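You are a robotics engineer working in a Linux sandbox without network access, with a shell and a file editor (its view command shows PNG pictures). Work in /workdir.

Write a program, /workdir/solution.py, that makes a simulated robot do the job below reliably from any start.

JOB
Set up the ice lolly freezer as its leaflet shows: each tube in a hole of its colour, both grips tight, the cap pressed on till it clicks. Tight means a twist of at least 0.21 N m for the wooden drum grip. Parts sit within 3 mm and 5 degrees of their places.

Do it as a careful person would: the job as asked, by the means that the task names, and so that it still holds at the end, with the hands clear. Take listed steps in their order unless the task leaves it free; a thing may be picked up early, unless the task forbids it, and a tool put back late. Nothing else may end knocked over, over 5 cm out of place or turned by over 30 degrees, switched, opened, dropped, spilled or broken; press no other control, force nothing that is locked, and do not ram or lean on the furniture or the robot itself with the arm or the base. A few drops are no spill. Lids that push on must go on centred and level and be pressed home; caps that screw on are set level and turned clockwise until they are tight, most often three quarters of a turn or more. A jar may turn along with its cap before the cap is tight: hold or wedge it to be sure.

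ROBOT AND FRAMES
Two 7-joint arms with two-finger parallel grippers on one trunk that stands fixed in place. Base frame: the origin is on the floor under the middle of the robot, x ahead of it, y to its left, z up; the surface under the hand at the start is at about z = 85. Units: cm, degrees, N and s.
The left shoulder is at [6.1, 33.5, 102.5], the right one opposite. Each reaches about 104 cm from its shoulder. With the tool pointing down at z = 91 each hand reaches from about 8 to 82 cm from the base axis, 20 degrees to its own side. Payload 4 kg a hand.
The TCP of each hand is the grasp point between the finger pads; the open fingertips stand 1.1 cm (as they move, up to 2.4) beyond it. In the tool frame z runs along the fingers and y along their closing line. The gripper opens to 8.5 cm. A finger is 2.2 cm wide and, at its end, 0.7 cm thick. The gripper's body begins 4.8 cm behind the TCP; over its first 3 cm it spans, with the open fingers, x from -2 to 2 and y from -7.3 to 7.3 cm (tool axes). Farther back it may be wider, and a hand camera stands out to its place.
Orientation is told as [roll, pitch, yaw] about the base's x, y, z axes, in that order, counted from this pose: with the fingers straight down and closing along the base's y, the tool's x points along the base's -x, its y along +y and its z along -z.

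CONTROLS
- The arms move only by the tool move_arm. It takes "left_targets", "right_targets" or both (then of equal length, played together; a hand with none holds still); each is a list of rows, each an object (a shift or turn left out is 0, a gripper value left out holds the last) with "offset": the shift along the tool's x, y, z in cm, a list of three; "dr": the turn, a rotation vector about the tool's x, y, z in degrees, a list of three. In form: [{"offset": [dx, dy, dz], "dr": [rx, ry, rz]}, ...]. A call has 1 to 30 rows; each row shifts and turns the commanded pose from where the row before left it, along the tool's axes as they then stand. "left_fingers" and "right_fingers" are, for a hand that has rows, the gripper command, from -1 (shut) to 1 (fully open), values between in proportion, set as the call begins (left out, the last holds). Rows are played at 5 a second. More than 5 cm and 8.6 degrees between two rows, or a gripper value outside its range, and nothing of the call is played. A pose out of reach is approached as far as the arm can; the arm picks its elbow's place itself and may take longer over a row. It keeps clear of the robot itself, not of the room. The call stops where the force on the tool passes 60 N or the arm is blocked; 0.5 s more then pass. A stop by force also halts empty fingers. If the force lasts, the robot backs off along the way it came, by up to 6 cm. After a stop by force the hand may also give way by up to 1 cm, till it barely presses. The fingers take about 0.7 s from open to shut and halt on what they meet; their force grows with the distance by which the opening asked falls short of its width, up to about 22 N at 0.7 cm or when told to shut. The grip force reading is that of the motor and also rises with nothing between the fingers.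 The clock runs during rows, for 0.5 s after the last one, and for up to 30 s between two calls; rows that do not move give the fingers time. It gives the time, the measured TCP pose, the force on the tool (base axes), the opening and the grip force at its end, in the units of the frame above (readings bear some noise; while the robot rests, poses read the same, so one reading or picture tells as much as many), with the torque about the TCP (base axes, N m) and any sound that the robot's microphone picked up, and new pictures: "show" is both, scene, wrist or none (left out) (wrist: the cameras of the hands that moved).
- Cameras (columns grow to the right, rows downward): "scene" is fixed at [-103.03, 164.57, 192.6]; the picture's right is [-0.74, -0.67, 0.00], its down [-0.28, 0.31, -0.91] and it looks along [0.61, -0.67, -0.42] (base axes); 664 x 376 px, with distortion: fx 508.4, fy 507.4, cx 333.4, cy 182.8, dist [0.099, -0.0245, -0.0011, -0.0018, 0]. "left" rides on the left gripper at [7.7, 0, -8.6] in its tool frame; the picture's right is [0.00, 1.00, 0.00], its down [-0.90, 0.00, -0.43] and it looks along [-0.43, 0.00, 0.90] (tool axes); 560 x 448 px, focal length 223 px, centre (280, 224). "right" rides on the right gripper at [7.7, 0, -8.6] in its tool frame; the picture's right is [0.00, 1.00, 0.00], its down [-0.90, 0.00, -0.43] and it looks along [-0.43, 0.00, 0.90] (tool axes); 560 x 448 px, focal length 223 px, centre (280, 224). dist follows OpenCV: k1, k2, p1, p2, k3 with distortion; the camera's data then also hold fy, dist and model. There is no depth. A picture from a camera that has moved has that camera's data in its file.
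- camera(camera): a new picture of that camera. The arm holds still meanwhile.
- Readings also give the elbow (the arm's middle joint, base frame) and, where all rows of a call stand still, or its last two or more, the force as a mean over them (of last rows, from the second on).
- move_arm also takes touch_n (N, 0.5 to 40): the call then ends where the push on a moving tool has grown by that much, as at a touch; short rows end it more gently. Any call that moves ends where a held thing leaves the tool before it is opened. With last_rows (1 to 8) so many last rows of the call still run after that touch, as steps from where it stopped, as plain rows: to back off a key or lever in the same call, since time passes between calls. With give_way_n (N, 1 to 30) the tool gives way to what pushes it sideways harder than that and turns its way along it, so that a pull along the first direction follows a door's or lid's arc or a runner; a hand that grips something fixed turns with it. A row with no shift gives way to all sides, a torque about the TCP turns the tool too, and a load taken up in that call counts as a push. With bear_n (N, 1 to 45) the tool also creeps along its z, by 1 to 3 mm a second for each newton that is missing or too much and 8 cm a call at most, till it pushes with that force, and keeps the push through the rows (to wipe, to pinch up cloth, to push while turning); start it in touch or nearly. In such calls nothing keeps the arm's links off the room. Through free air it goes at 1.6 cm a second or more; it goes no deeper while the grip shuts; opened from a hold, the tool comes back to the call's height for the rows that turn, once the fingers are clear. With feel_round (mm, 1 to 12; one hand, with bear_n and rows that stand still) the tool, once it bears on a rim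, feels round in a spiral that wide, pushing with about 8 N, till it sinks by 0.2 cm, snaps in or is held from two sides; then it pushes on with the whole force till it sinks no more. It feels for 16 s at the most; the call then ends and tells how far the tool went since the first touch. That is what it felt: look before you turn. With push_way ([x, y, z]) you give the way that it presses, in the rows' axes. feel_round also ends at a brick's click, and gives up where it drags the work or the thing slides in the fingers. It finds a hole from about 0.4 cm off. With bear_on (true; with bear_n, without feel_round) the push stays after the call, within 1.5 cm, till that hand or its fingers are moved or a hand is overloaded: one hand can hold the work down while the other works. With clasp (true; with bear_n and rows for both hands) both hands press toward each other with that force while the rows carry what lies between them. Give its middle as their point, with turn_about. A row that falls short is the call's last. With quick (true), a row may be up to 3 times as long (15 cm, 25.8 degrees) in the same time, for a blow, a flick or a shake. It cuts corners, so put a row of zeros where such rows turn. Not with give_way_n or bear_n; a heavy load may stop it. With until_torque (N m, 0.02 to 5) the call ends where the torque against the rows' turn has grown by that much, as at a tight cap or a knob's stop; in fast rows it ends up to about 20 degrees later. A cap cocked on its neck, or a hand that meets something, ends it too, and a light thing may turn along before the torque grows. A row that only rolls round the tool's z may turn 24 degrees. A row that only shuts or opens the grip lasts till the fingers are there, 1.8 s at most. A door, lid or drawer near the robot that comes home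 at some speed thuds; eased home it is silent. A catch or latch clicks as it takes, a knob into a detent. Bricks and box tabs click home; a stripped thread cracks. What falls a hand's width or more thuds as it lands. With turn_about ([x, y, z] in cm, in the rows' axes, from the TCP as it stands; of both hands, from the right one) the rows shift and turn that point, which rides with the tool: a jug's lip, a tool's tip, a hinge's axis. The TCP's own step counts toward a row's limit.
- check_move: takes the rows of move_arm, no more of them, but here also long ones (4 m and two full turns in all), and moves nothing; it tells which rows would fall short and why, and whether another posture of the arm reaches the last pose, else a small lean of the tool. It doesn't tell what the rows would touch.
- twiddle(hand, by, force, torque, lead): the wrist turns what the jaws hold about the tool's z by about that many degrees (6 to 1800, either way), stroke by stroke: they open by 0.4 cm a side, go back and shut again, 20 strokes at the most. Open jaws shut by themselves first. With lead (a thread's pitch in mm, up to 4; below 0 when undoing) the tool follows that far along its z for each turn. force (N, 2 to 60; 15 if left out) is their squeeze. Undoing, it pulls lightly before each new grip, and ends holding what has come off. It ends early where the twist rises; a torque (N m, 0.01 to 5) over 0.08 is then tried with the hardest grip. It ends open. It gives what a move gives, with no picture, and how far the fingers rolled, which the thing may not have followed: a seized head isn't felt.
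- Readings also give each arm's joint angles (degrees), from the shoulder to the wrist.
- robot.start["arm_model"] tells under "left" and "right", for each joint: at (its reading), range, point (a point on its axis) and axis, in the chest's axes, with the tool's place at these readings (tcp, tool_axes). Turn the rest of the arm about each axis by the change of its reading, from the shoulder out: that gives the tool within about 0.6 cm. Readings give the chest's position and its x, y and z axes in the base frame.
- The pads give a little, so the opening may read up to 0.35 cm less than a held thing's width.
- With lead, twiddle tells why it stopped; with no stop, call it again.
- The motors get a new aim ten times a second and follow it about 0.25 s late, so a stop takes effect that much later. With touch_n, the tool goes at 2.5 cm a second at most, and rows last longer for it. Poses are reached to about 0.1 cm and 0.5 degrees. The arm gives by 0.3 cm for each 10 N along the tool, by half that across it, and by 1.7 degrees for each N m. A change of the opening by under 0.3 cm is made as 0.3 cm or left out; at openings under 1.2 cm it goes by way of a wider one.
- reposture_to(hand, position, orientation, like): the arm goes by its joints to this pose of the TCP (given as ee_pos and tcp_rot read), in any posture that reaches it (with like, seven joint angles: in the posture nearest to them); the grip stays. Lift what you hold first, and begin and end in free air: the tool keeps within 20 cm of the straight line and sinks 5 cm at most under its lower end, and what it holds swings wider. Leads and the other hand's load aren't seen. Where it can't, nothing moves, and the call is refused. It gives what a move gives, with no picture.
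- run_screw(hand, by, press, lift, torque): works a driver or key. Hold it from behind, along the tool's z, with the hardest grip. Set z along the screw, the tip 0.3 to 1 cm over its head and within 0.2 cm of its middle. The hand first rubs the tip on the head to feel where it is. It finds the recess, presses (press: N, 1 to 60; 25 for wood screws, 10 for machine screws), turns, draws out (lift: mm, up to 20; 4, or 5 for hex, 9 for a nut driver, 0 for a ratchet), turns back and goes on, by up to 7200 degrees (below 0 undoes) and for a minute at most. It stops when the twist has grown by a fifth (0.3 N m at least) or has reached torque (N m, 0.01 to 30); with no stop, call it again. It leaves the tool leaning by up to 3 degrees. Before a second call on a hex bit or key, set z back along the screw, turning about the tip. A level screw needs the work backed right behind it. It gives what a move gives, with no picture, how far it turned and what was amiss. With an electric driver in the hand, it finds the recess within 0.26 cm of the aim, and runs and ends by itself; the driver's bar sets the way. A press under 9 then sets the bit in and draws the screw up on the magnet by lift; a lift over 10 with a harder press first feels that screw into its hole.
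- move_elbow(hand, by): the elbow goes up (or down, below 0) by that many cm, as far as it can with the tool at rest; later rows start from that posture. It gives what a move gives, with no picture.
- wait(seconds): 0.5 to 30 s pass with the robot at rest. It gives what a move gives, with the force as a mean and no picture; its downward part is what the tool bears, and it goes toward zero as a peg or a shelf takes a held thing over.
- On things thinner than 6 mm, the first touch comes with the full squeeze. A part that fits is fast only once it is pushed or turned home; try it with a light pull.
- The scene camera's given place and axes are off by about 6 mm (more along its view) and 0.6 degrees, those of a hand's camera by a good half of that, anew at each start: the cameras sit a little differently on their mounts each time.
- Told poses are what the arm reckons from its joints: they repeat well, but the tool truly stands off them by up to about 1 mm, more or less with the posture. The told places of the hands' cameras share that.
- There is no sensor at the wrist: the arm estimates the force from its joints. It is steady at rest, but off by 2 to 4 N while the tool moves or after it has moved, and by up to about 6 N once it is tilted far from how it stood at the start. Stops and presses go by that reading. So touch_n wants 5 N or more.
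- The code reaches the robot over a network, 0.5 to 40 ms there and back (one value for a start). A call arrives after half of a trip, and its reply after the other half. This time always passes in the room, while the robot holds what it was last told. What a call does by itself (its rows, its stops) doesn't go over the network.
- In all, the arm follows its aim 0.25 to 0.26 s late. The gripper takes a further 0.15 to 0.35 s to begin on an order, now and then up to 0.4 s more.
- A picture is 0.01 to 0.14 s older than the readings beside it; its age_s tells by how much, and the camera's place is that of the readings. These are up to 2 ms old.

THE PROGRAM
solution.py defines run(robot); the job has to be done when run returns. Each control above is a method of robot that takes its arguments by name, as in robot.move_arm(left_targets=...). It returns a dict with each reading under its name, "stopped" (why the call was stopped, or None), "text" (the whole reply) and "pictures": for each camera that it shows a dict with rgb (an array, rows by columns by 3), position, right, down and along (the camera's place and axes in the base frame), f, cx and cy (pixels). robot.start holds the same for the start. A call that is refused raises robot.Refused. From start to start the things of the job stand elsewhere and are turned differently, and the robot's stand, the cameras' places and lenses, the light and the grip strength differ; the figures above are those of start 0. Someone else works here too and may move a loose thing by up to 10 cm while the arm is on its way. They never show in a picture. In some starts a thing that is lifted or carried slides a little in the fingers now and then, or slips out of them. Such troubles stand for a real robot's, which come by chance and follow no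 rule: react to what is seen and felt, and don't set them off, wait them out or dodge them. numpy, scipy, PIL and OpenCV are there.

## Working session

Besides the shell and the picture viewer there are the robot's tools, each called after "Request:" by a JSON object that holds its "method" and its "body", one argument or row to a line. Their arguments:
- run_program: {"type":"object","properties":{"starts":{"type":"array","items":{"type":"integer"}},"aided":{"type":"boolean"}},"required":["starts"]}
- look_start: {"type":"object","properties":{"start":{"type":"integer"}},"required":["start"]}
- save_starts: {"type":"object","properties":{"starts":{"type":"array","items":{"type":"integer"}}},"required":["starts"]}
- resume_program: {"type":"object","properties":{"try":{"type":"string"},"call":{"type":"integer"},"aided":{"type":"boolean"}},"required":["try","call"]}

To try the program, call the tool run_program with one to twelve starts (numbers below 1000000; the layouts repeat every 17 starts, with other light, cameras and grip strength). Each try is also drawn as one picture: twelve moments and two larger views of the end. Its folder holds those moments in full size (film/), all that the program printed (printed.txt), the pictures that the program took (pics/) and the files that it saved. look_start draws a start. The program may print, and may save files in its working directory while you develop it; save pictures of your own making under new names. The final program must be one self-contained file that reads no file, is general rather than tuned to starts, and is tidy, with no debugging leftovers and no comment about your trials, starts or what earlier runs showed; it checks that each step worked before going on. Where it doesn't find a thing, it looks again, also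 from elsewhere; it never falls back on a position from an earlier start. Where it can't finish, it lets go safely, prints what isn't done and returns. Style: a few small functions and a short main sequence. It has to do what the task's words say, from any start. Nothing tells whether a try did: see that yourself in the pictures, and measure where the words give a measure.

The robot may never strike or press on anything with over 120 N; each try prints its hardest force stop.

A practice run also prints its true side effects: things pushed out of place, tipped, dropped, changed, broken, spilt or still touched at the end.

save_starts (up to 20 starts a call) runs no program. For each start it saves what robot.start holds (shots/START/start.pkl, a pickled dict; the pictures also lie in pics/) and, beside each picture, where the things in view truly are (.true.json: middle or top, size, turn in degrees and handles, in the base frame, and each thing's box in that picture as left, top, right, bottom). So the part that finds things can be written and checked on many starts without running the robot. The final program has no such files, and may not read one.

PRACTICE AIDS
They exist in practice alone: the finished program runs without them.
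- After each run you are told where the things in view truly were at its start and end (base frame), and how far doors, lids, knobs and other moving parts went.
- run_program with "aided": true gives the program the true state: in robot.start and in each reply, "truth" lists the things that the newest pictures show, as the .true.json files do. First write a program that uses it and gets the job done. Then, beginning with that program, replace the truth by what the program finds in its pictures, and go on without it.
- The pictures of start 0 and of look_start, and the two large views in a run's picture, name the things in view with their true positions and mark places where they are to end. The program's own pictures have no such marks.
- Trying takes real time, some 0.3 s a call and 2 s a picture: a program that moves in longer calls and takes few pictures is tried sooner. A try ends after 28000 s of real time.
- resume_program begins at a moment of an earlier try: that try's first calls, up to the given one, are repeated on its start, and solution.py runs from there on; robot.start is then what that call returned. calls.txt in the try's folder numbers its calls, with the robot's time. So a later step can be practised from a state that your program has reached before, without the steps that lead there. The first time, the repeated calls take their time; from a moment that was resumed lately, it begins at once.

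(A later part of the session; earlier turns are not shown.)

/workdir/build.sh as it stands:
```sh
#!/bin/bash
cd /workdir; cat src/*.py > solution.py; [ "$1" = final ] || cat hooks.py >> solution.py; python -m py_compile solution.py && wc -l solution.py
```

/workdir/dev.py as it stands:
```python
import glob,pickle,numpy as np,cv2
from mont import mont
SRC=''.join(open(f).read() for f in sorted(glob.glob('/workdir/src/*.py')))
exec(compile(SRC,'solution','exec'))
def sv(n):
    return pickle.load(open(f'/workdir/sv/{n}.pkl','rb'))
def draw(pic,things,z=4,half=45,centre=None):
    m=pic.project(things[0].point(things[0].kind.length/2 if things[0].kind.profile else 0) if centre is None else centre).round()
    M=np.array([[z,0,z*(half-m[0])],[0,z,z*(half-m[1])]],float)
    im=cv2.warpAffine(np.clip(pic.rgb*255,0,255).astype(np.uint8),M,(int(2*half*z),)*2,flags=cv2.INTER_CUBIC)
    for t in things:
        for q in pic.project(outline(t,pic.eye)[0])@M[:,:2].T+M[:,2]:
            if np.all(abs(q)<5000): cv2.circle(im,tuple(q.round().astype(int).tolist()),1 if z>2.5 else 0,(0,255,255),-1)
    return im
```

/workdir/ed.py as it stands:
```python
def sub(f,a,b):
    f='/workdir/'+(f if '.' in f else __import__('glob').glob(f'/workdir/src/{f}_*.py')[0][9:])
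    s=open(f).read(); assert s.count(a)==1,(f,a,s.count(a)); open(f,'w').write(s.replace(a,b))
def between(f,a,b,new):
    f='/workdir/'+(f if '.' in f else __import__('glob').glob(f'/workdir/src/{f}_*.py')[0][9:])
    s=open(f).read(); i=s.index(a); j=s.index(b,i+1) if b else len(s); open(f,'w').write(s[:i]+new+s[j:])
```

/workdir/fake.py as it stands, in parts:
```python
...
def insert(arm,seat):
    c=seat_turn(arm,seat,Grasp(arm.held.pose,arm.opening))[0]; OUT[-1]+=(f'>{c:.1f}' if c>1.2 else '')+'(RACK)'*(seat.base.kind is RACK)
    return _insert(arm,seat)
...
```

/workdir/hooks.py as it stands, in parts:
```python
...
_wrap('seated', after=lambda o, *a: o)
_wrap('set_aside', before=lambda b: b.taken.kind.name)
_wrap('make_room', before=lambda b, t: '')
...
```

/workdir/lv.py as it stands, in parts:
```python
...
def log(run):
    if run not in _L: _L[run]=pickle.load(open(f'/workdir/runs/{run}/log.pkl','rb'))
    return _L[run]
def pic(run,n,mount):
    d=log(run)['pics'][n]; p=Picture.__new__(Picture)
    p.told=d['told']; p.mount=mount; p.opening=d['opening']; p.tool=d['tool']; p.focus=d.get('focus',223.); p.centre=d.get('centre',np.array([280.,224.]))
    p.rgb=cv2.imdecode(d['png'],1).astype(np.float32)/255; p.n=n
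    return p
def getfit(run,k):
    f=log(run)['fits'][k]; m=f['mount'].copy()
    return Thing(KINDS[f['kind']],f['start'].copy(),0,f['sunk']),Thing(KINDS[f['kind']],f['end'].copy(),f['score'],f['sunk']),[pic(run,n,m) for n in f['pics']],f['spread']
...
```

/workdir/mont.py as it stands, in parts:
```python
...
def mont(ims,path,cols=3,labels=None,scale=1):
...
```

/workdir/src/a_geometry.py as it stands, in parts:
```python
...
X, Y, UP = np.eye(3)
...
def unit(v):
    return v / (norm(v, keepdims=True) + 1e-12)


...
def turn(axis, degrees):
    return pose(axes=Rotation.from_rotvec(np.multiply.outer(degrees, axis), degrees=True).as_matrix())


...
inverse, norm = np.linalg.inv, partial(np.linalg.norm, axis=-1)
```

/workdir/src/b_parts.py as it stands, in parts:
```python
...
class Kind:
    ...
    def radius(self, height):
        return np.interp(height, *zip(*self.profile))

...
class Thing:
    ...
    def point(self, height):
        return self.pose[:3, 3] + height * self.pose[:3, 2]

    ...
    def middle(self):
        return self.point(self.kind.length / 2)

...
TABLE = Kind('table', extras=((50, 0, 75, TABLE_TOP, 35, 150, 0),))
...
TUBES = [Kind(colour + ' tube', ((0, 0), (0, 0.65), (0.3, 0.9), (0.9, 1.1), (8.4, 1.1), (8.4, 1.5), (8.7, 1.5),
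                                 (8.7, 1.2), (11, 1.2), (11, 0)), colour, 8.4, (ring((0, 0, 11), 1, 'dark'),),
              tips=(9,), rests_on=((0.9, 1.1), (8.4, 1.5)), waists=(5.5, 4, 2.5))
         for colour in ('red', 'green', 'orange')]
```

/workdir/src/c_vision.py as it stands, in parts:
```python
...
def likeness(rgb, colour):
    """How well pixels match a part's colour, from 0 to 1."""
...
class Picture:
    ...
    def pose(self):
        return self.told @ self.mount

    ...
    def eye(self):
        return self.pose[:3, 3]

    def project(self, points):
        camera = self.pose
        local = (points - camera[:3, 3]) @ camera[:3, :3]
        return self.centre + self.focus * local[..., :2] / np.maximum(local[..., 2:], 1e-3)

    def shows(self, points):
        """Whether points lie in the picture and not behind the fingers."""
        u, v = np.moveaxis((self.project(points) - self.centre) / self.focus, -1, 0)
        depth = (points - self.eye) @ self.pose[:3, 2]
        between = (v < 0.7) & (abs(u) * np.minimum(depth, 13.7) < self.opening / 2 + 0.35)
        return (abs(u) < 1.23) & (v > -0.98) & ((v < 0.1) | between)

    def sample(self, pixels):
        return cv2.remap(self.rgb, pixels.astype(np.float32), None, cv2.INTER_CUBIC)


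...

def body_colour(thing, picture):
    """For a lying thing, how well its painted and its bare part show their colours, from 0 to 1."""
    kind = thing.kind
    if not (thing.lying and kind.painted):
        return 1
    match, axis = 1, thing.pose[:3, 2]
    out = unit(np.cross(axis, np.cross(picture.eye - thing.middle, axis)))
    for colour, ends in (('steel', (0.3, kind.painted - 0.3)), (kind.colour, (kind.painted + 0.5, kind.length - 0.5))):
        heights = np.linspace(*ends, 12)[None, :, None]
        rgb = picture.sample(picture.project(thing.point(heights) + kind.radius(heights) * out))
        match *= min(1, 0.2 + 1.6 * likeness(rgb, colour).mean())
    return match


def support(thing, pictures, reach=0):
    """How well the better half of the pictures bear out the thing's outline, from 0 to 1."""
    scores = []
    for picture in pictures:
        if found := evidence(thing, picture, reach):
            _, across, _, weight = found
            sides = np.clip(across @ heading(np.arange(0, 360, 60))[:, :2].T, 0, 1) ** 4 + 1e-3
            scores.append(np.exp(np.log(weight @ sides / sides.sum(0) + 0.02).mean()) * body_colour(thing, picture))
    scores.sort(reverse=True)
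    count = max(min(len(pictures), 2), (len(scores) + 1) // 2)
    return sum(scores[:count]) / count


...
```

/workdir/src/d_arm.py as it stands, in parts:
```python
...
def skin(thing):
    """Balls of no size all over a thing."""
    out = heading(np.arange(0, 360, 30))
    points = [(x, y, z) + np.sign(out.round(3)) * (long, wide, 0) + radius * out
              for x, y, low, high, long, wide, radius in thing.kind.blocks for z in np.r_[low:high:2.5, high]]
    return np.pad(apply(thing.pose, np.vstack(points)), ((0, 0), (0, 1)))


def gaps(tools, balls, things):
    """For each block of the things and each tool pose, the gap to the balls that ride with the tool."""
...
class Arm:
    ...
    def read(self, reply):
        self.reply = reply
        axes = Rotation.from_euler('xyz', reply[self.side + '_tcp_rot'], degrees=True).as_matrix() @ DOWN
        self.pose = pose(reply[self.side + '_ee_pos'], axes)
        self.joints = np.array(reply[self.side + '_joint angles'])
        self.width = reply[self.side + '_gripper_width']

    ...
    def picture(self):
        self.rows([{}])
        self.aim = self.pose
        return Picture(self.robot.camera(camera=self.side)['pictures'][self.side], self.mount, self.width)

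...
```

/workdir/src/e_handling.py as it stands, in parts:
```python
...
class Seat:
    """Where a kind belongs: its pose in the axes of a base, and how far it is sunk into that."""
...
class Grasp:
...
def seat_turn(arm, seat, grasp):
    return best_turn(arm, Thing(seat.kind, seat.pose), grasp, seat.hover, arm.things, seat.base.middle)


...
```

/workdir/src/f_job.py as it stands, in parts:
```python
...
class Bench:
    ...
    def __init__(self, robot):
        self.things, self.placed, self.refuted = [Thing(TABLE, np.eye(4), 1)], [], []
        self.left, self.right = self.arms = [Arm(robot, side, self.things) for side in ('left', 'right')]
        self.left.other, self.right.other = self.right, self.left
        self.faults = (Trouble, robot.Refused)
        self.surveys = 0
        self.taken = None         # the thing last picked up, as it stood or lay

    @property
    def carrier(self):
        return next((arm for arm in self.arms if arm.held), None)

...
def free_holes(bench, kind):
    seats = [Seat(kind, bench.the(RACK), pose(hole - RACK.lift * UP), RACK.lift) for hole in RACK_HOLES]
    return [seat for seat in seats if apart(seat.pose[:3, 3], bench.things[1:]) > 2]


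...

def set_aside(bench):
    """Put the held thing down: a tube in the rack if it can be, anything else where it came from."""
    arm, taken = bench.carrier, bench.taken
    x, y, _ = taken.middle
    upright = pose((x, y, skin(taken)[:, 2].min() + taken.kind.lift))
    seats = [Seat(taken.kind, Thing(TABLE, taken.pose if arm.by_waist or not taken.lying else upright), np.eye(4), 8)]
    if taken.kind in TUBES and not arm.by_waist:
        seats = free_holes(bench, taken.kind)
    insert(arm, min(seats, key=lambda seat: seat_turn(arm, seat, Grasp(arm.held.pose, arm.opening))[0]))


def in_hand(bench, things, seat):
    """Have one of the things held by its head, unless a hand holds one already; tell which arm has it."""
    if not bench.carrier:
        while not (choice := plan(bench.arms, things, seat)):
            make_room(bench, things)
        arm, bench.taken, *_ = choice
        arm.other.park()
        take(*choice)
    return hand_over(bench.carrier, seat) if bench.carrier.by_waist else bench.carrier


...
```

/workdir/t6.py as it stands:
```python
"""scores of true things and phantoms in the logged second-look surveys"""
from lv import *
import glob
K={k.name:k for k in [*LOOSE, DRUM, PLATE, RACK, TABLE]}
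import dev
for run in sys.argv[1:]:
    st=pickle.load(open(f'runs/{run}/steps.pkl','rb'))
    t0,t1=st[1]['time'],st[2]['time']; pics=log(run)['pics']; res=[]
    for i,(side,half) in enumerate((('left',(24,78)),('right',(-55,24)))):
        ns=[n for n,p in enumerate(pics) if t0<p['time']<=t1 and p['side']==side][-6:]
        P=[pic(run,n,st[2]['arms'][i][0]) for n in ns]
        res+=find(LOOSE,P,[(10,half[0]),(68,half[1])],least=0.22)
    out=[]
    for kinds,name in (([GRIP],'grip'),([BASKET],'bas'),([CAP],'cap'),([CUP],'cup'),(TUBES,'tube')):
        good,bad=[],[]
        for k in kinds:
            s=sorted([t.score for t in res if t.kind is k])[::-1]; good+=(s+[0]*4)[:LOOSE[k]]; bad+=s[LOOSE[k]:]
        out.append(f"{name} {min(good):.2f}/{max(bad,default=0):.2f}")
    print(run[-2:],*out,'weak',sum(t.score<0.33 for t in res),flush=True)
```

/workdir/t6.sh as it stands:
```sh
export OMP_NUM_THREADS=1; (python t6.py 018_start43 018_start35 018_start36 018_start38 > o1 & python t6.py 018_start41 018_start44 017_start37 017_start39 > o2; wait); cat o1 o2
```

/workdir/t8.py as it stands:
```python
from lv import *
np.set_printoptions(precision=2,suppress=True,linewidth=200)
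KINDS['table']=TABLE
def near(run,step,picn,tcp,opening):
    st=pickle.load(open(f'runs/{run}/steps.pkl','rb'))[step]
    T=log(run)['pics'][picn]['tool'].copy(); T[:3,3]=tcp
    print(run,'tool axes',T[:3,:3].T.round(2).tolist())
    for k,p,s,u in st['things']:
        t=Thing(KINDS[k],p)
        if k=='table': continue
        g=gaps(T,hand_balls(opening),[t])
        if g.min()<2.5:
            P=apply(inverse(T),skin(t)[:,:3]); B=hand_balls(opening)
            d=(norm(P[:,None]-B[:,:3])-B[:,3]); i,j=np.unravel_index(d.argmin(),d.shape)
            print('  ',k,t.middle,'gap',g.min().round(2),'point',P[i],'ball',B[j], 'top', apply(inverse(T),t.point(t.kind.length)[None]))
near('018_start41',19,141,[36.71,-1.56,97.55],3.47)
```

```bash
cd /workdir; export OMP_NUM_THREADS=1; sed -i '$d' t8.py; cat > t12.py <<'E'
exec(open('t8.py').read())
near('019_start47',21,214,[31.67,4.18,101.9],3.67)
near('019_start47',21,214,[31.67,4.18,97.7],3.67)
ims=[pic('019_start47',n,np.eye(4)).rgb for n in (211,213,214)]
mont([np.clip(i*255,0,255).astype(np.uint8) for i in ims],'/workdir/v/a.png',cols=3)
E
python t12.py
```

```text
019_start47 tool axes [[0.71, 0.71, -0.01], [0.71, -0.71, 0.0], [-0.0, -0.01, -1.0]]
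   drum [40.53 13.03 98.11] gap 2.18 point [ 2.68 -2.61  3.77] ball [ 0.75 -2.19  1.97  0.36] top [[12.55 -0.    3.71]]
   plate [40.55 12.96 99.67] gap 1.71 point [ 2.55 -2.56  3.19] ball [ 0.75 -2.19  1.97  0.36] top [[12.5   0.07  1.14]]
019_start47 tool axes [[0.71, 0.71, -0.01], [0.71, -0.71, 0.0], [-0.0, -0.01, -1.0]]
   drum [40.53 13.03 98.11] gap 1.42 point [ 2.65 -2.6  -0.43] ball [ 0.5  -2.44 -0.68  0.62] top [[12.52  0.01 -0.49]]
   plate [40.55 12.96 99.67] gap 1.29 point [ 2.52 -2.55 -0.71] ball [ 0.5  -2.44 -0.68  0.62] top [[12.47  0.09 -3.06]]
   grip [ 40.59  -0.01 103.13] gap 2.17 point [ 2.3   8.32 -7.95] ball [ 0.45  5.05 -7.5   1.55] top [[ 3.29  9.31 -9.4 ]]
```

View /workdir/v/a.png

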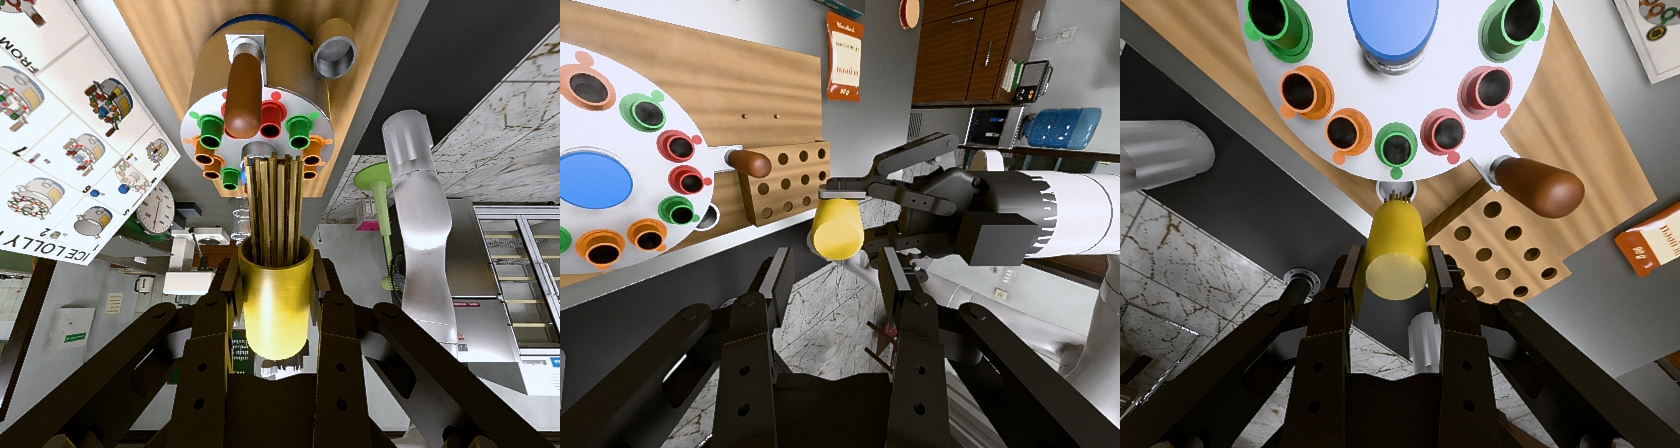

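```bash
cd /workdir; export OMP_NUM_THREADS=1; grep -n "cup" runs/019_start47/printed.txt | sed -n '/^8[0-9][0-9]\|^9[0-9][0-9]\|^1[0-9][0-9][0-9]/p' | grep -E "fit#|plan|  cup" | tail -16 | head -9| cut -c1-170; cat > t13.py <<'E'
from lv import *
np.set_printoptions(precision=2,suppress=True,linewidth=200)
run='019_start47'; s,e,P,_=getfit(run,140); n=P[0].n; m=P[0].mount
L=log(run)['pics']; ns=[i for i in range(n-14,n+2) if L[i]['side']=='right']
PP=[pic(run,i,m) for i in ns]; PP=[p for p in PP if p.shows(e.middle[None])[0]]
flip=replace(e,pose=pose(e.middle)@turn(UP,180)@pose(-e.middle)@e.pose)
def stripes(thing,picture):
    across=unit(np.cross(thing.pose[:3,2],picture.eye-thing.middle))
    points=thing.point(np.linspace(7.5,10,6)[:,None,None])+np.linspace(-1.8,1.8,19)[:,None]*across
    rgb=picture.sample(picture.project(points)).mean(0)
    return norm(np.diff(rgb,axis=0)).mean(), rgb.std(0).mean()
for p in PP: print(p.n,np.array(stripes(e,p)),np.array(stripes(flip,p)),support(e,[p]).round(2),support(flip,[p]).round(2))
mont([draw(p,[e],z=3,half=60) for p in PP],'/workdir/v/a.png',cols=5)
E
python t13.py
```

```text
874:        cup [ 47.83 -20.67  89.05] ax[0. 0. 1.] s0.41
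888:        cup [ 47.94 -20.67  89.05] ax[0. 0. 1.] s0.41
929:[1744] plan -> right cup [ 47.94 -20.67  89.05] ax[0. 0. 1.] s0.41 lean 0.0 foot [-0.   0.   7.4] spin -30 (0.3s)
933:[1754]   fit#132 cup [ 48.02 -20.52  89.07] ax[0. 0. 1.] s0.47 moved [0.08 0.15 0.02] [ 0.   0.  -0.5] pics [190]
935:[1757]   fit#133 cup [ 48.01 -20.53  89.06] ax[0. 0. 1.] s0.48 moved [-0.01 -0.01 -0.  ] [ 0.  0. 14.] pics [190, 191]
947:[1782]   fit#134 cup [31.64  4.02 93.51] ax[ 0. -0.  1.] s0.06 moved [ 0.01 -0.05  0.03] [-0. -0.  0.] pics [192, 193, 194]
975:        cup [ 51.1  -18.67  87.74] ax[-0.85 -0.52  0.01] s0.45
989:[1901] plan -> right cup [ 51.1  -18.67  87.74] ax[-0.85 -0.52  0.01] s0.45 lean -90.0 foot [2.  0.  0.8] spin 0 (0.7s)
994:[1911]   fit#139 cup [ 51.18 -18.72  87.7 ] ax[-0.85 -0.53  0.01] s0.45 moved [ 0.07 -0.05 -0.04] [ 0.  -0.1  0.3] pics [209]
204 [0.01 0.03] [0.23 0.12] 0.24 0.25
205 [0.01 0.01] [0.29 0.15] 0.56 0.57
206 [0.01 0.02] [0.4  0.22] 0.14 0.14
209 [0.01 0.01] [0.33 0.15] 0.44 0.48
210 [0.03 0.04] [0.28 0.14] 0.38 0.43
```

View /workdir/v/a.png

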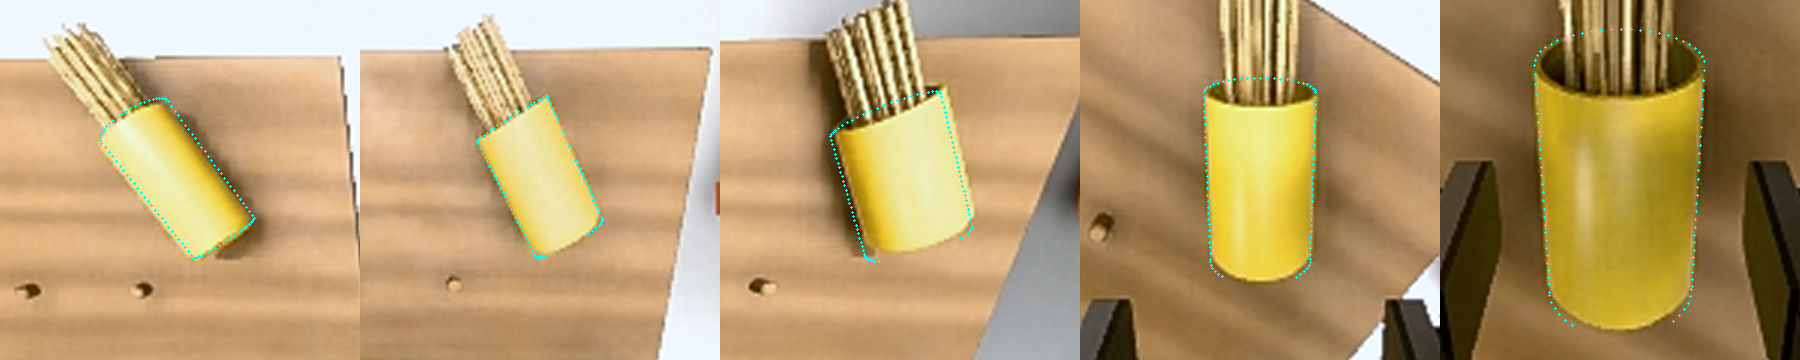

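```bash
cd /workdir; export OMP_NUM_THREADS=1; python - <<'E'
from ed import *
between('c',"def body_colour(","def support(",'''def markings(thing, picture):
    """How well a lying thing shows what tells its head from its foot, from 0 to 1: its paint, or its sticks."""
    kind, axis = thing.kind, thing.pose[:3, 2]
    across = unit(np.cross(picture.eye - thing.middle, axis))
    match = 1
    if thing.lying and kind.extras:
        heights = kind.length + np.linspace(1, 3.5, 6)[:, None, None]
        rgb = picture.sample(picture.project(thing.point(heights) + np.linspace(-1.8, 1.8, 19)[:, None] * across))
        match = min(1, 0.3 + 6 * norm(np.diff(rgb.mean(0), axis=0)).mean())
    elif thing.lying and kind.painted:
        for colour, low, high in (('steel', 0, kind.painted), (kind.colour, kind.painted, kind.length)):
            heights = np.linspace(low + 0.4, high - 0.4, 12)[None, :, None]
            points = thing.point(heights) + kind.radius(heights) * np.cross(axis, across)
            match *= min(1, 0.2 + 1.6 * likeness(picture.sample(picture.project(points)), colour).mean())
    return match


''')
sub('c',"* body_colour(thing, picture))","* markings(thing, picture))")
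between('f',"def set_aside(","def in_hand(",'''def free_places(bench, kind):
    """Seats for a kind to stand on, where things have been taken from."""
    seats = []
    for thing in bench.taken:
        x, y, _ = thing.middle
        place = pose((x, y, skin(thing)[:, 2].min() + kind.lift), np.eye(3) if thing.lying else thing.pose[:3, :3])
        if gaps(place, skin(Thing(kind, np.eye(4))), bench.things).min() > -0.4:
            seats.append(Seat(kind, Thing(TABLE, place), np.eye(4), 8))
    return seats


def set_aside(bench):
    """Put the held thing down: as it lay if it is held by its waist, a tube in the rack, others on a free place."""
    arm, kind = bench.carrier, bench.carrier.held.kind
    seats = free_holes(bench, kind) if kind in TUBES else free_places(bench, kind)
    if arm.by_waist or not seats:
        seats = [Seat(kind, Thing(TABLE, bench.taken[-1].pose), np.eye(4), 8)]
    insert(arm, min(seats, key=lambda seat: seat_turn(arm, seat, Grasp(arm.held.pose, arm.opening))[0]))


''')
sub('f',"""        arm, bench.taken, *_ = choice
""","""        arm, thing, *_ = choice
        bench.taken.append(thing)
""")
sub('f',"        self.taken = None         # the thing last picked up, as it stood or lay\n","        self.taken = []           # the things picked up, as they stood or lay\n")
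sub('hooks.py',"b.taken.kind.name","b.taken[-1].kind.name")
E
python t13.py; bash t6.sh
```

```text
204 [0.01 0.03] [0.23 0.12] 0.09 0.25
205 [0.01 0.01] [0.29 0.15] 0.2 0.57
206 [0.01 0.02] [0.4  0.22] 0.05 0.14
209 [0.01 0.01] [0.33 0.15] 0.17 0.48
210 [0.03 0.04] [0.28 0.14] 0.17 0.43Traceback (most recent call last):
  File "/workdir/t6.py", line 12, in <module>
    res+=find(LOOSE,P,[(10,half[0]),(68,half[1])],least=0.22)
         ~~~~^^^^^^^^^^^^^^^^^^^^^^^^^^^^^^^^^^^^^^^^^^^^^^^^
TypeError: find() missing 1 required positional argument: 'rests'
Traceback (most recent call last):
  File "/workdir/t6.py", line 12, in <module>
    res+=find(LOOSE,P,[(10,half[0]),(68,half[1])],least=0.22)
         ~~~~^^^^^^^^^^^^^^^^^^^^^^^^^^^^^^^^^^^^^^^^^^^^^^^^
TypeError: find() missing 1 required positional argument: 'rests'
```

```bash
cd /workdir; export OMP_NUM_THREADS=1; sed -i 's/,least=0.22)/,list(product((TABLE_TOP,BOARD_TOP),(False,True)))+[(RACK_TOP,True),(PLATE_TOP,True)],least=0.22)/' t6.py; cat t6.py; bash t6.sh
```

```text
"""scores of true things and phantoms in the logged second-look surveys"""
from lv import *
import glob
K={k.name:k for k in [*LOOSE, DRUM, PLATE, RACK, TABLE]}
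import dev
for run in sys.argv[1:]:
    st=pickle.load(open(f'runs/{run}/steps.pkl','rb'))
    t0,t1=st[1]['time'],st[2]['time']; pics=log(run)['pics']; res=[]
    for i,(side,half) in enumerate((('left',(24,78)),('right',(-55,24)))):
        ns=[n for n,p in enumerate(pics) if t0<p['time']<=t1 and p['side']==side][-6:]
        P=[pic(run,n,st[2]['arms'][i][0]) for n in ns]
        res+=find(LOOSE,P,[(10,half[0]),(68,half[1])],list(product((TABLE_TOP,BOARD_TOP),(False,True)))+[(RACK_TOP,True),(PLATE_TOP,True)],least=0.22)
    out=[]
    for kinds,name in (([GRIP],'grip'),([BASKET],'bas'),([CAP],'cap'),([CUP],'cup'),(TUBES,'tube')):
        good,bad=[],[]
        for k in kinds:
            s=sorted([t.score for t in res if t.kind is k])[::-1]; good+=(s+[0]*4)[:LOOSE[k]]; bad+=s[LOOSE[k]:]
        out.append(f"{name} {min(good):.2f}/{max(bad,default=0):.2f}")
    print(run[-2:],*out,'weak',sum(t.score<0.33 for t in res),flush=True)
43 grip 0.35/0.24 bas 0.50/0.31 cap 0.84/0.00 cup 0.48/0.00 tube 0.50/0.31 weak 13
35 grip 0.57/0.00 bas 0.47/0.32 cap 0.80/0.00 cup 0.53/0.00 tube 0.46/0.35 weak 12
36 grip 0.51/0.32 bas 0.59/0.31 cap 0.79/0.00 cup 0.45/0.00 tube 0.48/0.30 weak 13
38 grip 0.55/0.32 bas 0.54/0.35 cap 0.82/0.00 cup 0.51/0.00 tube 0.46/0.26 weak 16
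41 grip 0.48/0.25 bas 0.56/0.34 cap 0.78/0.00 cup 0.46/0.00 tube 0.45/0.29 weak 11
44 grip 0.53/0.31 bas 0.51/0.38 cap 0.77/0.00 cup 0.46/0.00 tube 0.46/0.29 weak 15
37 grip 0.51/0.24 bas 0.51/0.33 cap 0.65/0.00 cup 0.37/0.00 tube 0.44/0.30 weak 13
39 grip 0.50/0.27 bas 0.41/0.37 cap 0.70/0.00 cup 0.51/0.00 tube 0.48/0.32 weak 13
```

```bash
cd /workdir; ./build.sh
```

```text
1388 solution.py
```

Request:
{"method": "run_program", "body": {
  "starts": [46,48,49,50,57,58,59,60]
}}

```text
start 46: the program ran to its end; ended at 1327 s after 724 calls; force stops 0; side effects: none; picture: runs/020_start46/film.png
truly, at the start (base frame, cm): ice lolly drum middle [34.9, 23.0, 92.9], turned -90.0 degrees; tube plate middle [40.5, 51.0, 86.9], turned -90.0 degrees; red lolly tube middle [23.0, 2.5, 91.3], turned -90.0 degrees; green lolly tube middle [28.0, 2.5, 91.3], turned -90.0 degrees; orange lolly tube middle [33.0, 2.5, 91.3], turned -90.0 degrees; orange lolly tube middle [48.8, -7.8, 91.3], turned -15.0 degrees; green lolly tube middle [38.0, -23.6, 86.3], turned 180.0 degrees; red lolly tube middle [23.0, -2.5, 91.3], turned -90.0 degrees; red lolly tube middle [23.0, -7.5, 91.3], turned -90.0 degrees; green lolly tube middle [31.5, -22.5, 86.3], turned 3.0 degrees; orange lolly tube middle [50.4, -14.4, 91.3], turned -28.0 degrees; orange lolly tube middle [39.1, 2.6, 91.3], turned 101.0 degrees; green lolly tube middle [28.0, -12.5, 91.3], turned -90.0 degrees; red lolly tube middle [28.0, -7.5, 91.3], turned -17.0 degrees; salt basket middle [23.7, 55.0, 89.6], turned -90.0 degrees; yellow stick cup middle [40.6, -10.1, 91.3], turned 94.0 degrees
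truly, at the end (base frame, cm): ice lolly drum middle [34.9, 23.0, 92.9], turned -90.0 degrees; tube plate middle [35.5, 23.0, 99.4], turned -90.0 degrees; green lolly tube middle [40.5, 17.9, 95.6], turned -84.0 degrees; orange lolly tube middle [28.6, 24.8, 95.6], turned 89.0 degrees; green lolly tube middle [30.4, 28.2, 95.6], turned 137.0 degrees; red lolly tube middle [37.5, 16.1, 95.6], turned 77.0 degrees; green lolly tube middle [30.4, 17.8, 95.6], turned -15.0 degrees; orange lolly tube middle [28.4, 21.0, 95.6], turned -57.0 degrees; red lolly tube middle [33.7, 15.8, 95.6], turned 60.0 degrees; salt basket middle [35.4, 22.9, 98.4], turned 18.0 degrees; yellow stick cup middle [26.7, 14.2, 95.7], turned -46.0 degrees; wooden drum grip middle [35.5, 10.0, 102.5], turned -177.0 degrees; blue basket cap middle [35.4, 22.9, 101.9], turned -51.0 degrees; market dial scale pan middle [74.3, 53.7, 105.3], slid to 0.0 (shut 0.0, open 1.6)
truly, parts that move: market dial scale pan slides from 0 (shut) to 16 (open) mm: 0 at the start, 0 to 0 on the way, 0 at the end
                                                                                                                                                                                                                                                                                                                                                                                                                                                                                                                                                                                                                                                                                                                                                                                                                                                                                                                                                                                                                                                                                                                                                                                                                                                                                                                                                            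                                                                                                                                                                                                                                                                                                                                                                                                                                                                                                                                                                                                                                                                                                                                                                                                                                                                                                                                                                                                                                                                                                                                                                                                                            
END 1327.2

start 48: the program ran to its end; ended at 1303 s after 690 calls; force stops 0; side effects: none; picture: runs/020_start48/film.png
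truly, at the start (base frame, cm): ice lolly drum middle [46.7, 14.8, 92.9], turned -178.0 degrees; tube plate middle [50.5, 46.0, 86.9], turned -90.0 degrees; red lolly tube middle [33.0, -2.5, 91.3], turned -90.0 degrees; green lolly tube middle [38.0, -2.5, 91.3], turned -90.0 degrees; orange lolly tube middle [43.0, -2.5, 91.3], turned -90.0 degrees; orange lolly tube middle [48.2, -11.6, 91.3], turned -123.0 degrees; green lolly tube middle [38.0, -7.5, 91.3], turned -90.0 degrees; red lolly tube middle [33.0, -7.5, 91.3], turned -90.0 degrees; red lolly tube middle [33.0, -12.5, 91.3], turned -90.0 degrees; green lolly tube middle [38.0, -12.5, 91.3], turned -90.0 degrees; orange lolly tube middle [56.9, -14.8, 91.3], turned -149.0 degrees; orange lolly tube middle [44.3, -27.5, 86.3], turned 177.0 degrees; green lolly tube middle [38.0, -17.5, 91.3], turned -90.0 degrees; red lolly tube middle [49.7, -23.2, 90.5], turned 13.0 degrees; salt basket middle [34.9, 52.7, 89.6], turned 39.0 degrees; yellow stick cup middle [51.0, -17.0, 91.3], turned -90.0 degrees
truly, at the end (base frame, cm): ice lolly drum middle [46.7, 14.8, 92.9], turned -178.0 degrees; tube plate middle [46.7, 14.1, 99.4], turned -178.0 degrees; red lolly tube middle [39.8, 12.0, 95.6], turned 43.0 degrees; green lolly tube middle [52.0, 9.2, 95.6], turned 155.0 degrees; orange lolly tube middle [45.0, 7.0, 95.6], turned 15.0 degrees; orange lolly tube middle [48.7, 7.1, 95.6], turned -52.0 degrees; green lolly tube middle [41.6, 8.9, 95.6], turned 115.0 degrees; red lolly tube middle [53.7, 12.4, 95.6], turned -106.0 degrees; red lolly tube middle [53.6, 16.3, 95.6], turned -161.0 degrees; green lolly tube middle [51.7, 19.3, 95.6], turned -87.0 degrees; orange lolly tube middle [48.4, 21.2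, 95.6], turned -145.0 degrees; orange lolly tube middle [44.6, 21.1, 95.6], turned 107.0 degrees; green lolly tube middle [41.4, 18.9, 95.6], turned -138.0 degrees; red lolly tube middle [39.6, 15.8, 95.6], turned 15.0 degrees; salt basket middle [46.6, 14.1, 98.4], turned -129.0 degrees; yellow stick cup middle [37.5, 22.9, 95.7], turned -72.0 degrees
                                                                                                                                                                                                                                                                                                                                                                                                                                                                                                                                                                                                                                                                                                                                                                                                                                                                                                                                                                                                                                                                                                                                                                                                                                                                                                                                                                                                                                                                                                                                                                                                                                                                                                                                                                                                                                                                                                                                                                                                                                                                                                                            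                                                                                                                                                                                                                                                                                                                                                                                                                                                            
END 1303.0

start 49: the program ran to its end; ended at 501 s after 263 calls; force stops 0; side effects: none; picture: runs/020_start49/film.png
truly, at the start (base frame, cm): ice lolly drum middle [44.9, 23.0, 92.9], turned -90.0 degrees; tube plate middle [50.5, 51.0, 86.9], turned -90.0 degrees; red lolly tube middle [48.6, 4.0, 91.3], turned -80.0 degrees; green lolly tube middle [38.0, 2.5, 91.3], turned -90.0 degrees; orange lolly tube middle [43.0, 2.5, 91.3], turned -90.0 degrees; orange lolly tube middle [43.0, -2.5, 91.3], turned -90.0 degrees; green lolly tube middle [38.0, -2.5, 91.3], turned -90.0 degrees; red lolly tube middle [50.4, -7.9, 91.3], turned -52.0 degrees; red lolly tube middle [43.9, -18.2, 90.5], turned -37.0 degrees; green lolly tube middle [38.0, -7.5, 91.3], turned -90.0 degrees; orange lolly tube middle [57.0, -14.3, 91.3], turned 138.0 degrees; orange lolly tube middle [43.0, -12.5, 91.3], turned -90.0 degrees; green lolly tube middle [38.0, -12.5, 91.3], turned -90.0 degrees; red lolly tube middle [37.2, -18.3, 90.5], turned 90.0 degrees; salt basket middle [33.7, 55.0, 89.6], turned -90.0 degrees; yellow stick cup middle [49.3, -15.3, 91.3], turned 91.0 degrees
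truly, at the end (base frame, cm): ice lolly drum middle [44.9, 23.0, 92.9], turned -90.0 degrees; tube plate middle [45.5, 22.9, 99.4], turned 90.0 degrees; red lolly tube middle [48.6, 4.0, 91.3], turned -80.0 degrees; green lolly tube middle [38.0, 2.5, 91.3], turned -90.0 degrees; orange lolly tube middle [43.0, 2.5, 91.3], turned -90.0 degrees; orange lolly tube middle [43.0, -2.5, 91.3], turned -90.0 degrees; green lolly tube middle [38.0, -2.5, 91.3], turned -90.0 degrees; red lolly tube middle [50.4, -7.9, 91.3], turned -52.0 degrees; red lolly tube middle [43.9, -18.2, 90.5], turned -37.0 degrees; green lolly tube middle [38.0, -7.5, 91.3], turned -90.0 degrees; orange lolly tube middle [57.0, -14.3, 91.3], turned 138.0 degrees; orange lolly tube middle [43.0, -12.5, 91.3], turned -90.0 degrees; green lolly tube middle [38.0, -12.5, 91.3], turned -90.0 degrees; red lolly tube middle [37.2, -18.3, 90.5], turned 90.0 degrees; salt basket middle [33.7, 55.0, 89.6], turned -90.0 degrees; yellow stick cup middle [49.3, -15.3, 91.3], turned 91.0 degrees
                                                                                                                                                                                                                                                                                                                                                                                                                                                                                                                                                                                                                                                                                                                                                                                                                                                                                                                                                                                                                                                                                                                                                                                                                                                                                                                                                                              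                                                                                                                                                                                                                                                                                                                                                                                                                                                                                                                                                                                                                                                                                                                                                                                                                                                                                                                                                                                                                                                                                                                                                                                                           
END 500.7

start 50: the program ran to its end; ended at 1903 s after 977 calls; force stops 0; side effects: none; picture: runs/020_start50/film.png
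truly, at the start (base frame, cm): ice lolly drum middle [34.9, 28.0, 92.9], turned -90.0 degrees; tube plate middle [40.3, 59.5, 86.9], turned -86.0 degrees; red lolly tube middle [21.7, -13.2, 90.5], turned 140.0 degrees; green lolly tube middle [28.0, 7.5, 91.3], turned -90.0 degrees; orange lolly tube middle [33.0, 7.5, 91.3], turned -90.0 degrees; orange lolly tube middle [33.0, 2.5, 91.3], turned -90.0 degrees; green lolly tube middle [28.0, 2.5, 91.3], turned -90.0 degrees; red lolly tube middle [47.2, -9.1, 91.3], turned 139.0 degrees; red lolly tube middle [38.4, 6.4, 91.3], turned 35.0 degrees; green lolly tube middle [28.0, -2.5, 91.3], turned -90.0 degrees; orange lolly tube middle [50.0, -2.1, 91.3], turned 38.0 degrees; orange lolly tube middle [33.0, -7.5, 91.3], turned -90.0 degrees; green lolly tube middle [38.9, -0.9, 91.3], turned 152.0 degrees; red lolly tube middle [23.0, -7.5, 91.3], turned -90.0 degrees; salt basket middle [24.8, 64.2, 89.6], turned -78.0 degrees; yellow stick cup middle [40.8, -11.6, 91.3], turned -51.0 degrees
truly, at the end (base frame, cm): ice lolly drum middle [34.9, 28.0, 92.9], turned -90.0 degrees; tube plate middle [35.5, 28.0, 99.4], turned 90.0 degrees; red lolly tube middle [37.4, 21.1, 95.6], turned -16.0 degrees; green lolly tube middle [30.5, 22.8, 95.6], turned 83.0 degrees; orange lolly tube middle [42.6, 29.8, 95.6], turned -30.0 degrees; green lolly tube middle [30.5, 33.2, 95.6], turned 59.0 degrees; red lolly tube middle [33.7, 35.1, 95.6], turned -133.0 degrees; red lolly tube middle [33.6, 21.0, 95.6], turned -159.0 degrees; green lolly tube middle [40.5, 33.1, 95.6], turned 159.0 degrees; orange lolly tube middle [28.4, 26.2, 95.6], turned -48.0 degrees; orange lolly tube middle [28.5, 30.0, 95.6], turned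 -1.0 degrees; green lolly tube middle [40.6, 22.7, 95.6], turned 172.0 degrees; red lolly tube middle [37.4, 35.0, 95.6], turned 13.0 degrees; salt basket middle [35.4, 28.1, 98.4], turned 148.0 degrees; yellow stick cup middle [26.7, 19.2, 95.7], turned 159.0 degrees; wooden drum grip middle [35.5, 41.0, 102.5], turned -172.0 degrees
                                                                                                                                                                                                                                                                                                                                                                                                                                                                                                                                                                                                                                                                                                                                                                                                                                                                                                                                                                                                                                                                                                                                                                                                                                                                                                                                                                                                                                                                                                                                                                                                                                                                                                                                                                                                                                                                                                                                                                                                                                                                                                                                              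                                                                                                                                                                                                                                                                                                                                                                                                                                          
END 1902.7

start 57: the program ran to its end; ended at 1410 s after 662 calls; force stops 0; side effects: none; picture: runs/020_start57/film.png
truly, at the start (base frame, cm): ice lolly drum middle [39.9, 8.0, 92.9], turned -90.0 degrees; tube plate middle [45.5, 36.0, 86.9], turned -90.0 degrees; red lolly tube middle [42.7, -33.2, 90.5], turned 0.0 degrees; green lolly tube middle [33.0, -12.5, 91.3], turned -90.0 degrees; orange lolly tube middle [38.0, -12.5, 91.3], turned -90.0 degrees; orange lolly tube middle [38.0, -17.5, 91.3], turned -90.0 degrees; green lolly tube middle [33.0, -17.5, 91.3], turned -90.0 degrees; red lolly tube middle [28.0, -17.5, 91.3], turned -90.0 degrees; red lolly tube middle [28.0, -22.5, 91.3], turned -90.0 degrees; green lolly tube middle [33.0, -22.5, 91.3], turned -90.0 degrees; orange lolly tube middle [38.0, -22.5, 91.3], turned -90.0 degrees; orange lolly tube middle [37.9, -31.1, 91.3], turned -22.0 degrees; green lolly tube middle [33.0, -27.5, 91.3], turned -90.0 degrees; red lolly tube middle [28.2, -33.2, 90.5], turned -105.0 degrees; salt basket middle [28.7, 40.0, 89.6], turned -90.0 degrees; yellow stick cup middle [49.2, -28.7, 91.3], turned -13.0 degrees
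truly, at the end (base frame, cm): ice lolly drum middle [39.9, 8.0, 92.9], turned -90.0 degrees; tube plate middle [40.5, 8.0, 99.4], turned 90.0 degrees; red lolly tube middle [42.7, -33.2, 90.5], turned 0.0 degrees; green lolly tube middle [33.0, -12.5, 91.3], turned -90.0 degrees; orange lolly tube middle [28.1, -27.5, 91.3], turned -71.0 degrees; orange lolly tube middle [38.2, -17.3, 91.3], turned -84.0 degrees; green lolly tube middle [33.0, -17.5, 91.3], turned -90.0 degrees; red lolly tube middle [28.0, -17.5, 91.3], turned -90.0 degrees; red lolly tube middle [28.0, -22.5, 91.3], turned -90.0 degrees; green lolly tube middle [33.0, -22.5, 91.3], turned -90.0 degrees; orange lolly tube middle [28.0, -12.5, 91.3], turned -135.0 degrees; orange lolly tube middle [37.9, -31.1, 91.3], turned -22.0 degrees; green lolly tube middle [33.0, -27.5, 91.3], turned -90.0 degrees; red lolly tube middle [28.2, -33.2, 90.5], turned -105.0 degrees; salt basket middle [28.7, 40.0, 89.6], turned -90.0 degrees; yellow stick cup middle [49.2, -28.7, 91.3], turned -13.0 degrees
                                                                                                                                                                                                                                                                                                                                                                                                                                                                                                                                                                                                                                                                                                                                                                                                                                                                                                                                                                                                                                                                                                                                                                                                                                                                                                                                                                    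                                                                                                                                                                                                                                                                                                                                                                                                                                                                                                                                                                                                                                                                                                                                                                                                                                                                                                                                                                                                                                                                                                                                                                                                                    
END 1409.6

start 58: the program ran to its end; ended at 1328 s after 710 calls; force stops 0; side effects: none; picture: runs/020_start58/film.png
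truly, at the start (base frame, cm): ice lolly drum middle [34.9, 18.0, 92.9], turned -90.0 degrees; tube plate middle [40.5, 46.0, 86.9], turned -90.0 degrees; red lolly tube middle [23.0, -2.5, 91.3], turned -90.0 degrees; green lolly tube middle [28.0, -2.5, 91.3], turned -90.0 degrees; orange lolly tube middle [36.6, -1.5, 91.3], turned -168.0 degrees; orange lolly tube middle [33.0, -7.5, 91.3], turned -90.0 degrees; green lolly tube middle [28.0, -7.5, 91.3], turned -90.0 degrees; red lolly tube middle [23.0, -7.5, 91.3], turned -90.0 degrees; red lolly tube middle [23.0, -12.5, 91.3], turned -90.0 degrees; green lolly tube middle [41.8, -19.6, 91.3], turned 61.0 degrees; orange lolly tube middle [33.0, -12.5, 91.3], turned -90.0 degrees; orange lolly tube middle [36.3, -27.5, 86.3], turned -3.0 degrees; green lolly tube middle [27.5, -27.5, 86.3], turned 177.0 degrees; red lolly tube middle [23.0, -17.5, 91.3], turned -90.0 degrees; salt basket middle [24.8, 56.2, 89.6], turned 91.0 degrees; yellow stick cup middle [50.8, -12.3, 91.3], turned 172.0 degrees
truly, at the end (base frame, cm): ice lolly drum middle [34.9, 18.0, 92.9], turned -90.0 degrees; tube plate middle [35.4, 18.0, 99.4], turned 90.0 degrees; red lolly tube middle [33.7, 25.1, 95.6], turned -42.0 degrees; green lolly tube middle [40.5, 12.8, 95.6], turned -171.0 degrees; orange lolly tube middle [28.4, 20.0, 95.6], turned -55.0 degrees; orange lolly tube middle [42.5, 16.0, 95.6], turned -136.0 degrees; green lolly tube middle [40.7, 23.2, 95.6], turned 63.0 degrees; red lolly tube middle [33.4, 11.1, 95.6], turned -101.0 degrees; red lolly tube middle [37.2, 11.0, 95.6], turned 98.0 degrees; green lolly tube middle [30.3, 23.3, 95.6], turned 123.0 degrees; orange lolly tube middle [42.6, 19.8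, 95.6], turned 2.0 degrees; orange lolly tube middle [28.4, 16.3, 95.6], turned 15.0 degrees; green lolly tube middle [30.4, 12.9, 95.6], turned 120.0 degrees; red lolly tube middle [37.5, 25.0, 95.6], turned -14.0 degrees; salt basket middle [35.5, 17.9, 98.4], turned -168.0 degrees; yellow stick cup middle [26.6, 9.2, 95.7], turned 63.0 degrees
                                                                                                                                                                                                                                                                                                                                                                                                                                                                                                                                                                                                                                                                                                                                                                                                                                                                                                                                                                                                                                                                                                                                                                                                                                                                                                                                                                                                                                                                                                                                                                                                                                                                                                                                                                                                                                                                                                                                                                                                                                                                                                                                  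                                                                                                                                                                                                                                                                                                                                                                                                                                                      
END 1327.5

start 59: the program ran to its end; ended at 2009 s after 1010 calls; force stops 0; side effects: none; picture: runs/020_start59/film.png
truly, at the start (base frame, cm): ice lolly drum middle [39.9, 8.0, 92.9], turned -90.0 degrees; tube plate middle [45.5, 36.0, 86.9], turned -90.0 degrees; red lolly tube middle [28.0, -12.5, 91.3], turned -90.0 degrees; green lolly tube middle [51.3, -26.2, 91.3], turned 59.0 degrees; orange lolly tube middle [38.0, -12.5, 91.3], turned -90.0 degrees; orange lolly tube middle [38.0, -17.5, 91.3], turned -90.0 degrees; green lolly tube middle [33.0, -17.5, 91.3], turned -90.0 degrees; red lolly tube middle [28.0, -17.5, 91.3], turned -90.0 degrees; red lolly tube middle [28.0, -22.5, 91.3], turned -90.0 degrees; green lolly tube middle [43.5, -18.4, 91.3], turned -124.0 degrees; orange lolly tube middle [33.3, -37.2, 86.3], turned 18.0 degrees; orange lolly tube middle [39.5, -33.2, 90.5], turned 178.0 degrees; green lolly tube middle [33.0, -27.5, 91.3], turned -90.0 degrees; red lolly tube middle [28.0, -27.5, 91.3], turned -90.0 degrees; salt basket middle [27.0, 47.6, 89.6], turned -178.0 degrees; yellow stick cup middle [44.8, -24.0, 91.3], turned 0.0 degrees
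truly, at the end (base frame, cm): ice lolly drum middle [39.9, 8.0, 92.9], turned -90.0 degrees; tube plate middle [40.5, 8.2, 99.4], turned 90.0 degrees; red lolly tube middle [42.3, 1.2, 95.6], turned 88.0 degrees; green lolly tube middle [35.3, 13.5, 95.6], turned -56.0 degrees; orange lolly tube middle [33.3, 10.1, 95.6], turned 45.0 degrees; orange lolly tube middle [38.0, -17.5, 91.3], turned -90.0 degrees; red lolly tube middle [38.4, 15.3, 95.6], turned -76.0 degrees; red lolly tube middle [42.3, 15.1, 95.6], turned -104.0 degrees; green lolly tube middle [45.5, 13.4, 95.6], turned 115.0 degrees; orange lolly tube middle [47.6, 10.2, 95.6], turned -13.0 degrees; green lolly tube middle [35.4, 3.0, 95.6], turned 120.0 degrees; red lolly tube middle [38.7, 1.0, 95.6], turned -63.0 degrees; salt basket middle [40.5, 8.2, 98.4], turned 96.0 degrees; yellow stick cup middle [44.8, -24.0, 91.3], turned 0.0 degrees; wooden drum grip middle [40.5, -5.0, 102.5], turned 19.0 degrees; wooden drum grip middle [40.5, 21.0, 102.5], turned 156.0 degrees
                                                                                                                                                                                                                                                                                                                                                                                                                                                                                                                                                                                                                                                                                                                                                                                                                                                                                                                                                                                                                                                                                                                                                                                                                                                                                                                                                                                       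                                                                                                                                                                                                                                                                                                                                                                                                                                                                                                                                                                                                                                                                                                                                                                                                                                                                                                                                                                                                                                                                                                                                                                                                 
END 2008.6

start 60: the program ran to its end; ended at 1320 s after 710 calls; force stops 0; side effects: none; picture: runs/020_start60/film.png
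truly, at the start (base frame, cm): ice lolly drum middle [34.9, 28.0, 92.9], turned -90.0 degrees; tube plate middle [40.5, 56.0, 86.9], turned -90.0 degrees; red lolly tube middle [23.0, 7.5, 91.3], turned -90.0 degrees; green lolly tube middle [37.6, -1.9, 91.3], turned -90.0 degrees; orange lolly tube middle [33.0, 7.5, 91.3], turned -90.0 degrees; orange lolly tube middle [33.0, 2.5, 91.3], turned -90.0 degrees; green lolly tube middle [28.0, 2.5, 91.3], turned -90.0 degrees; red lolly tube middle [46.0, -11.0, 91.3], turned -167.0 degrees; red lolly tube middle [47.4, -4.2, 91.3], turned -20.0 degrees; green lolly tube middle [28.0, -2.5, 91.3], turned -90.0 degrees; orange lolly tube middle [38.9, 2.8, 91.3], turned 159.0 degrees; orange lolly tube middle [38.7, -17.5, 86.3], turned -16.0 degrees; green lolly tube middle [28.0, -7.5, 91.3], turned -90.0 degrees; red lolly tube middle [27.5, -13.2, 90.5], turned -61.0 degrees; salt basket middle [20.7, 66.8, 89.6], turned -95.0 degrees; yellow stick cup middle [41.0, -7.0, 91.3], turned -90.0 degrees
truly, at the end (base frame, cm): ice lolly drum middle [34.9, 28.0, 92.9], turned -90.0 degrees; tube plate middle [35.4, 28.0, 99.4], turned 89.0 degrees; red lolly tube middle [37.3, 21.1, 95.6], turned 178.0 degrees; green lolly tube middle [30.4, 22.9, 95.6], turned -6.0 degrees; orange lolly tube middle [28.5, 30.1, 95.6], turned 93.0 degrees; orange lolly tube middle [42.4, 29.7, 95.6], turned -78.0 degrees; green lolly tube middle [30.5, 33.2, 95.6], turned 119.0 degrees; red lolly tube middle [33.6, 20.9, 95.6], turned -107.0 degrees; red lolly tube middle [33.7, 35.1, 95.6], turned 71.0 degrees; green lolly tube middle [40.4, 22.8, 95.6], turned -165.0 degrees; orange lolly tube middle [42.3, 26.0, 95.6],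 turned 180.0 degrees; orange lolly tube middle [28.4, 26.2, 95.6], turned 164.0 degrees; salt basket middle [35.5, 27.9, 98.4], turned -4.0 degrees; yellow stick cup middle [26.6, 19.2, 95.7], turned 129.0 degrees; wooden drum grip middle [35.5, 41.0, 102.5], turned -157.0 degrees; wooden drum grip middle [35.4, 15.0, 102.5], turned -57.0 degrees
                                                                                                                                                                                                                                                                                                                                                                                                                                                                                                                                                                                                                                                                                                                                                                                                                                                                                                                                                                                                                                                                                                                                                                                                                                                                                                                                                                                                                                                                                                                                                                                                                                                                                                                                                                                                                                                                                                                                                                                                                                                                                                                                  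                                                                                                                                                                                                                                                                                                                                                                                                                                                      
END 1320.0
```

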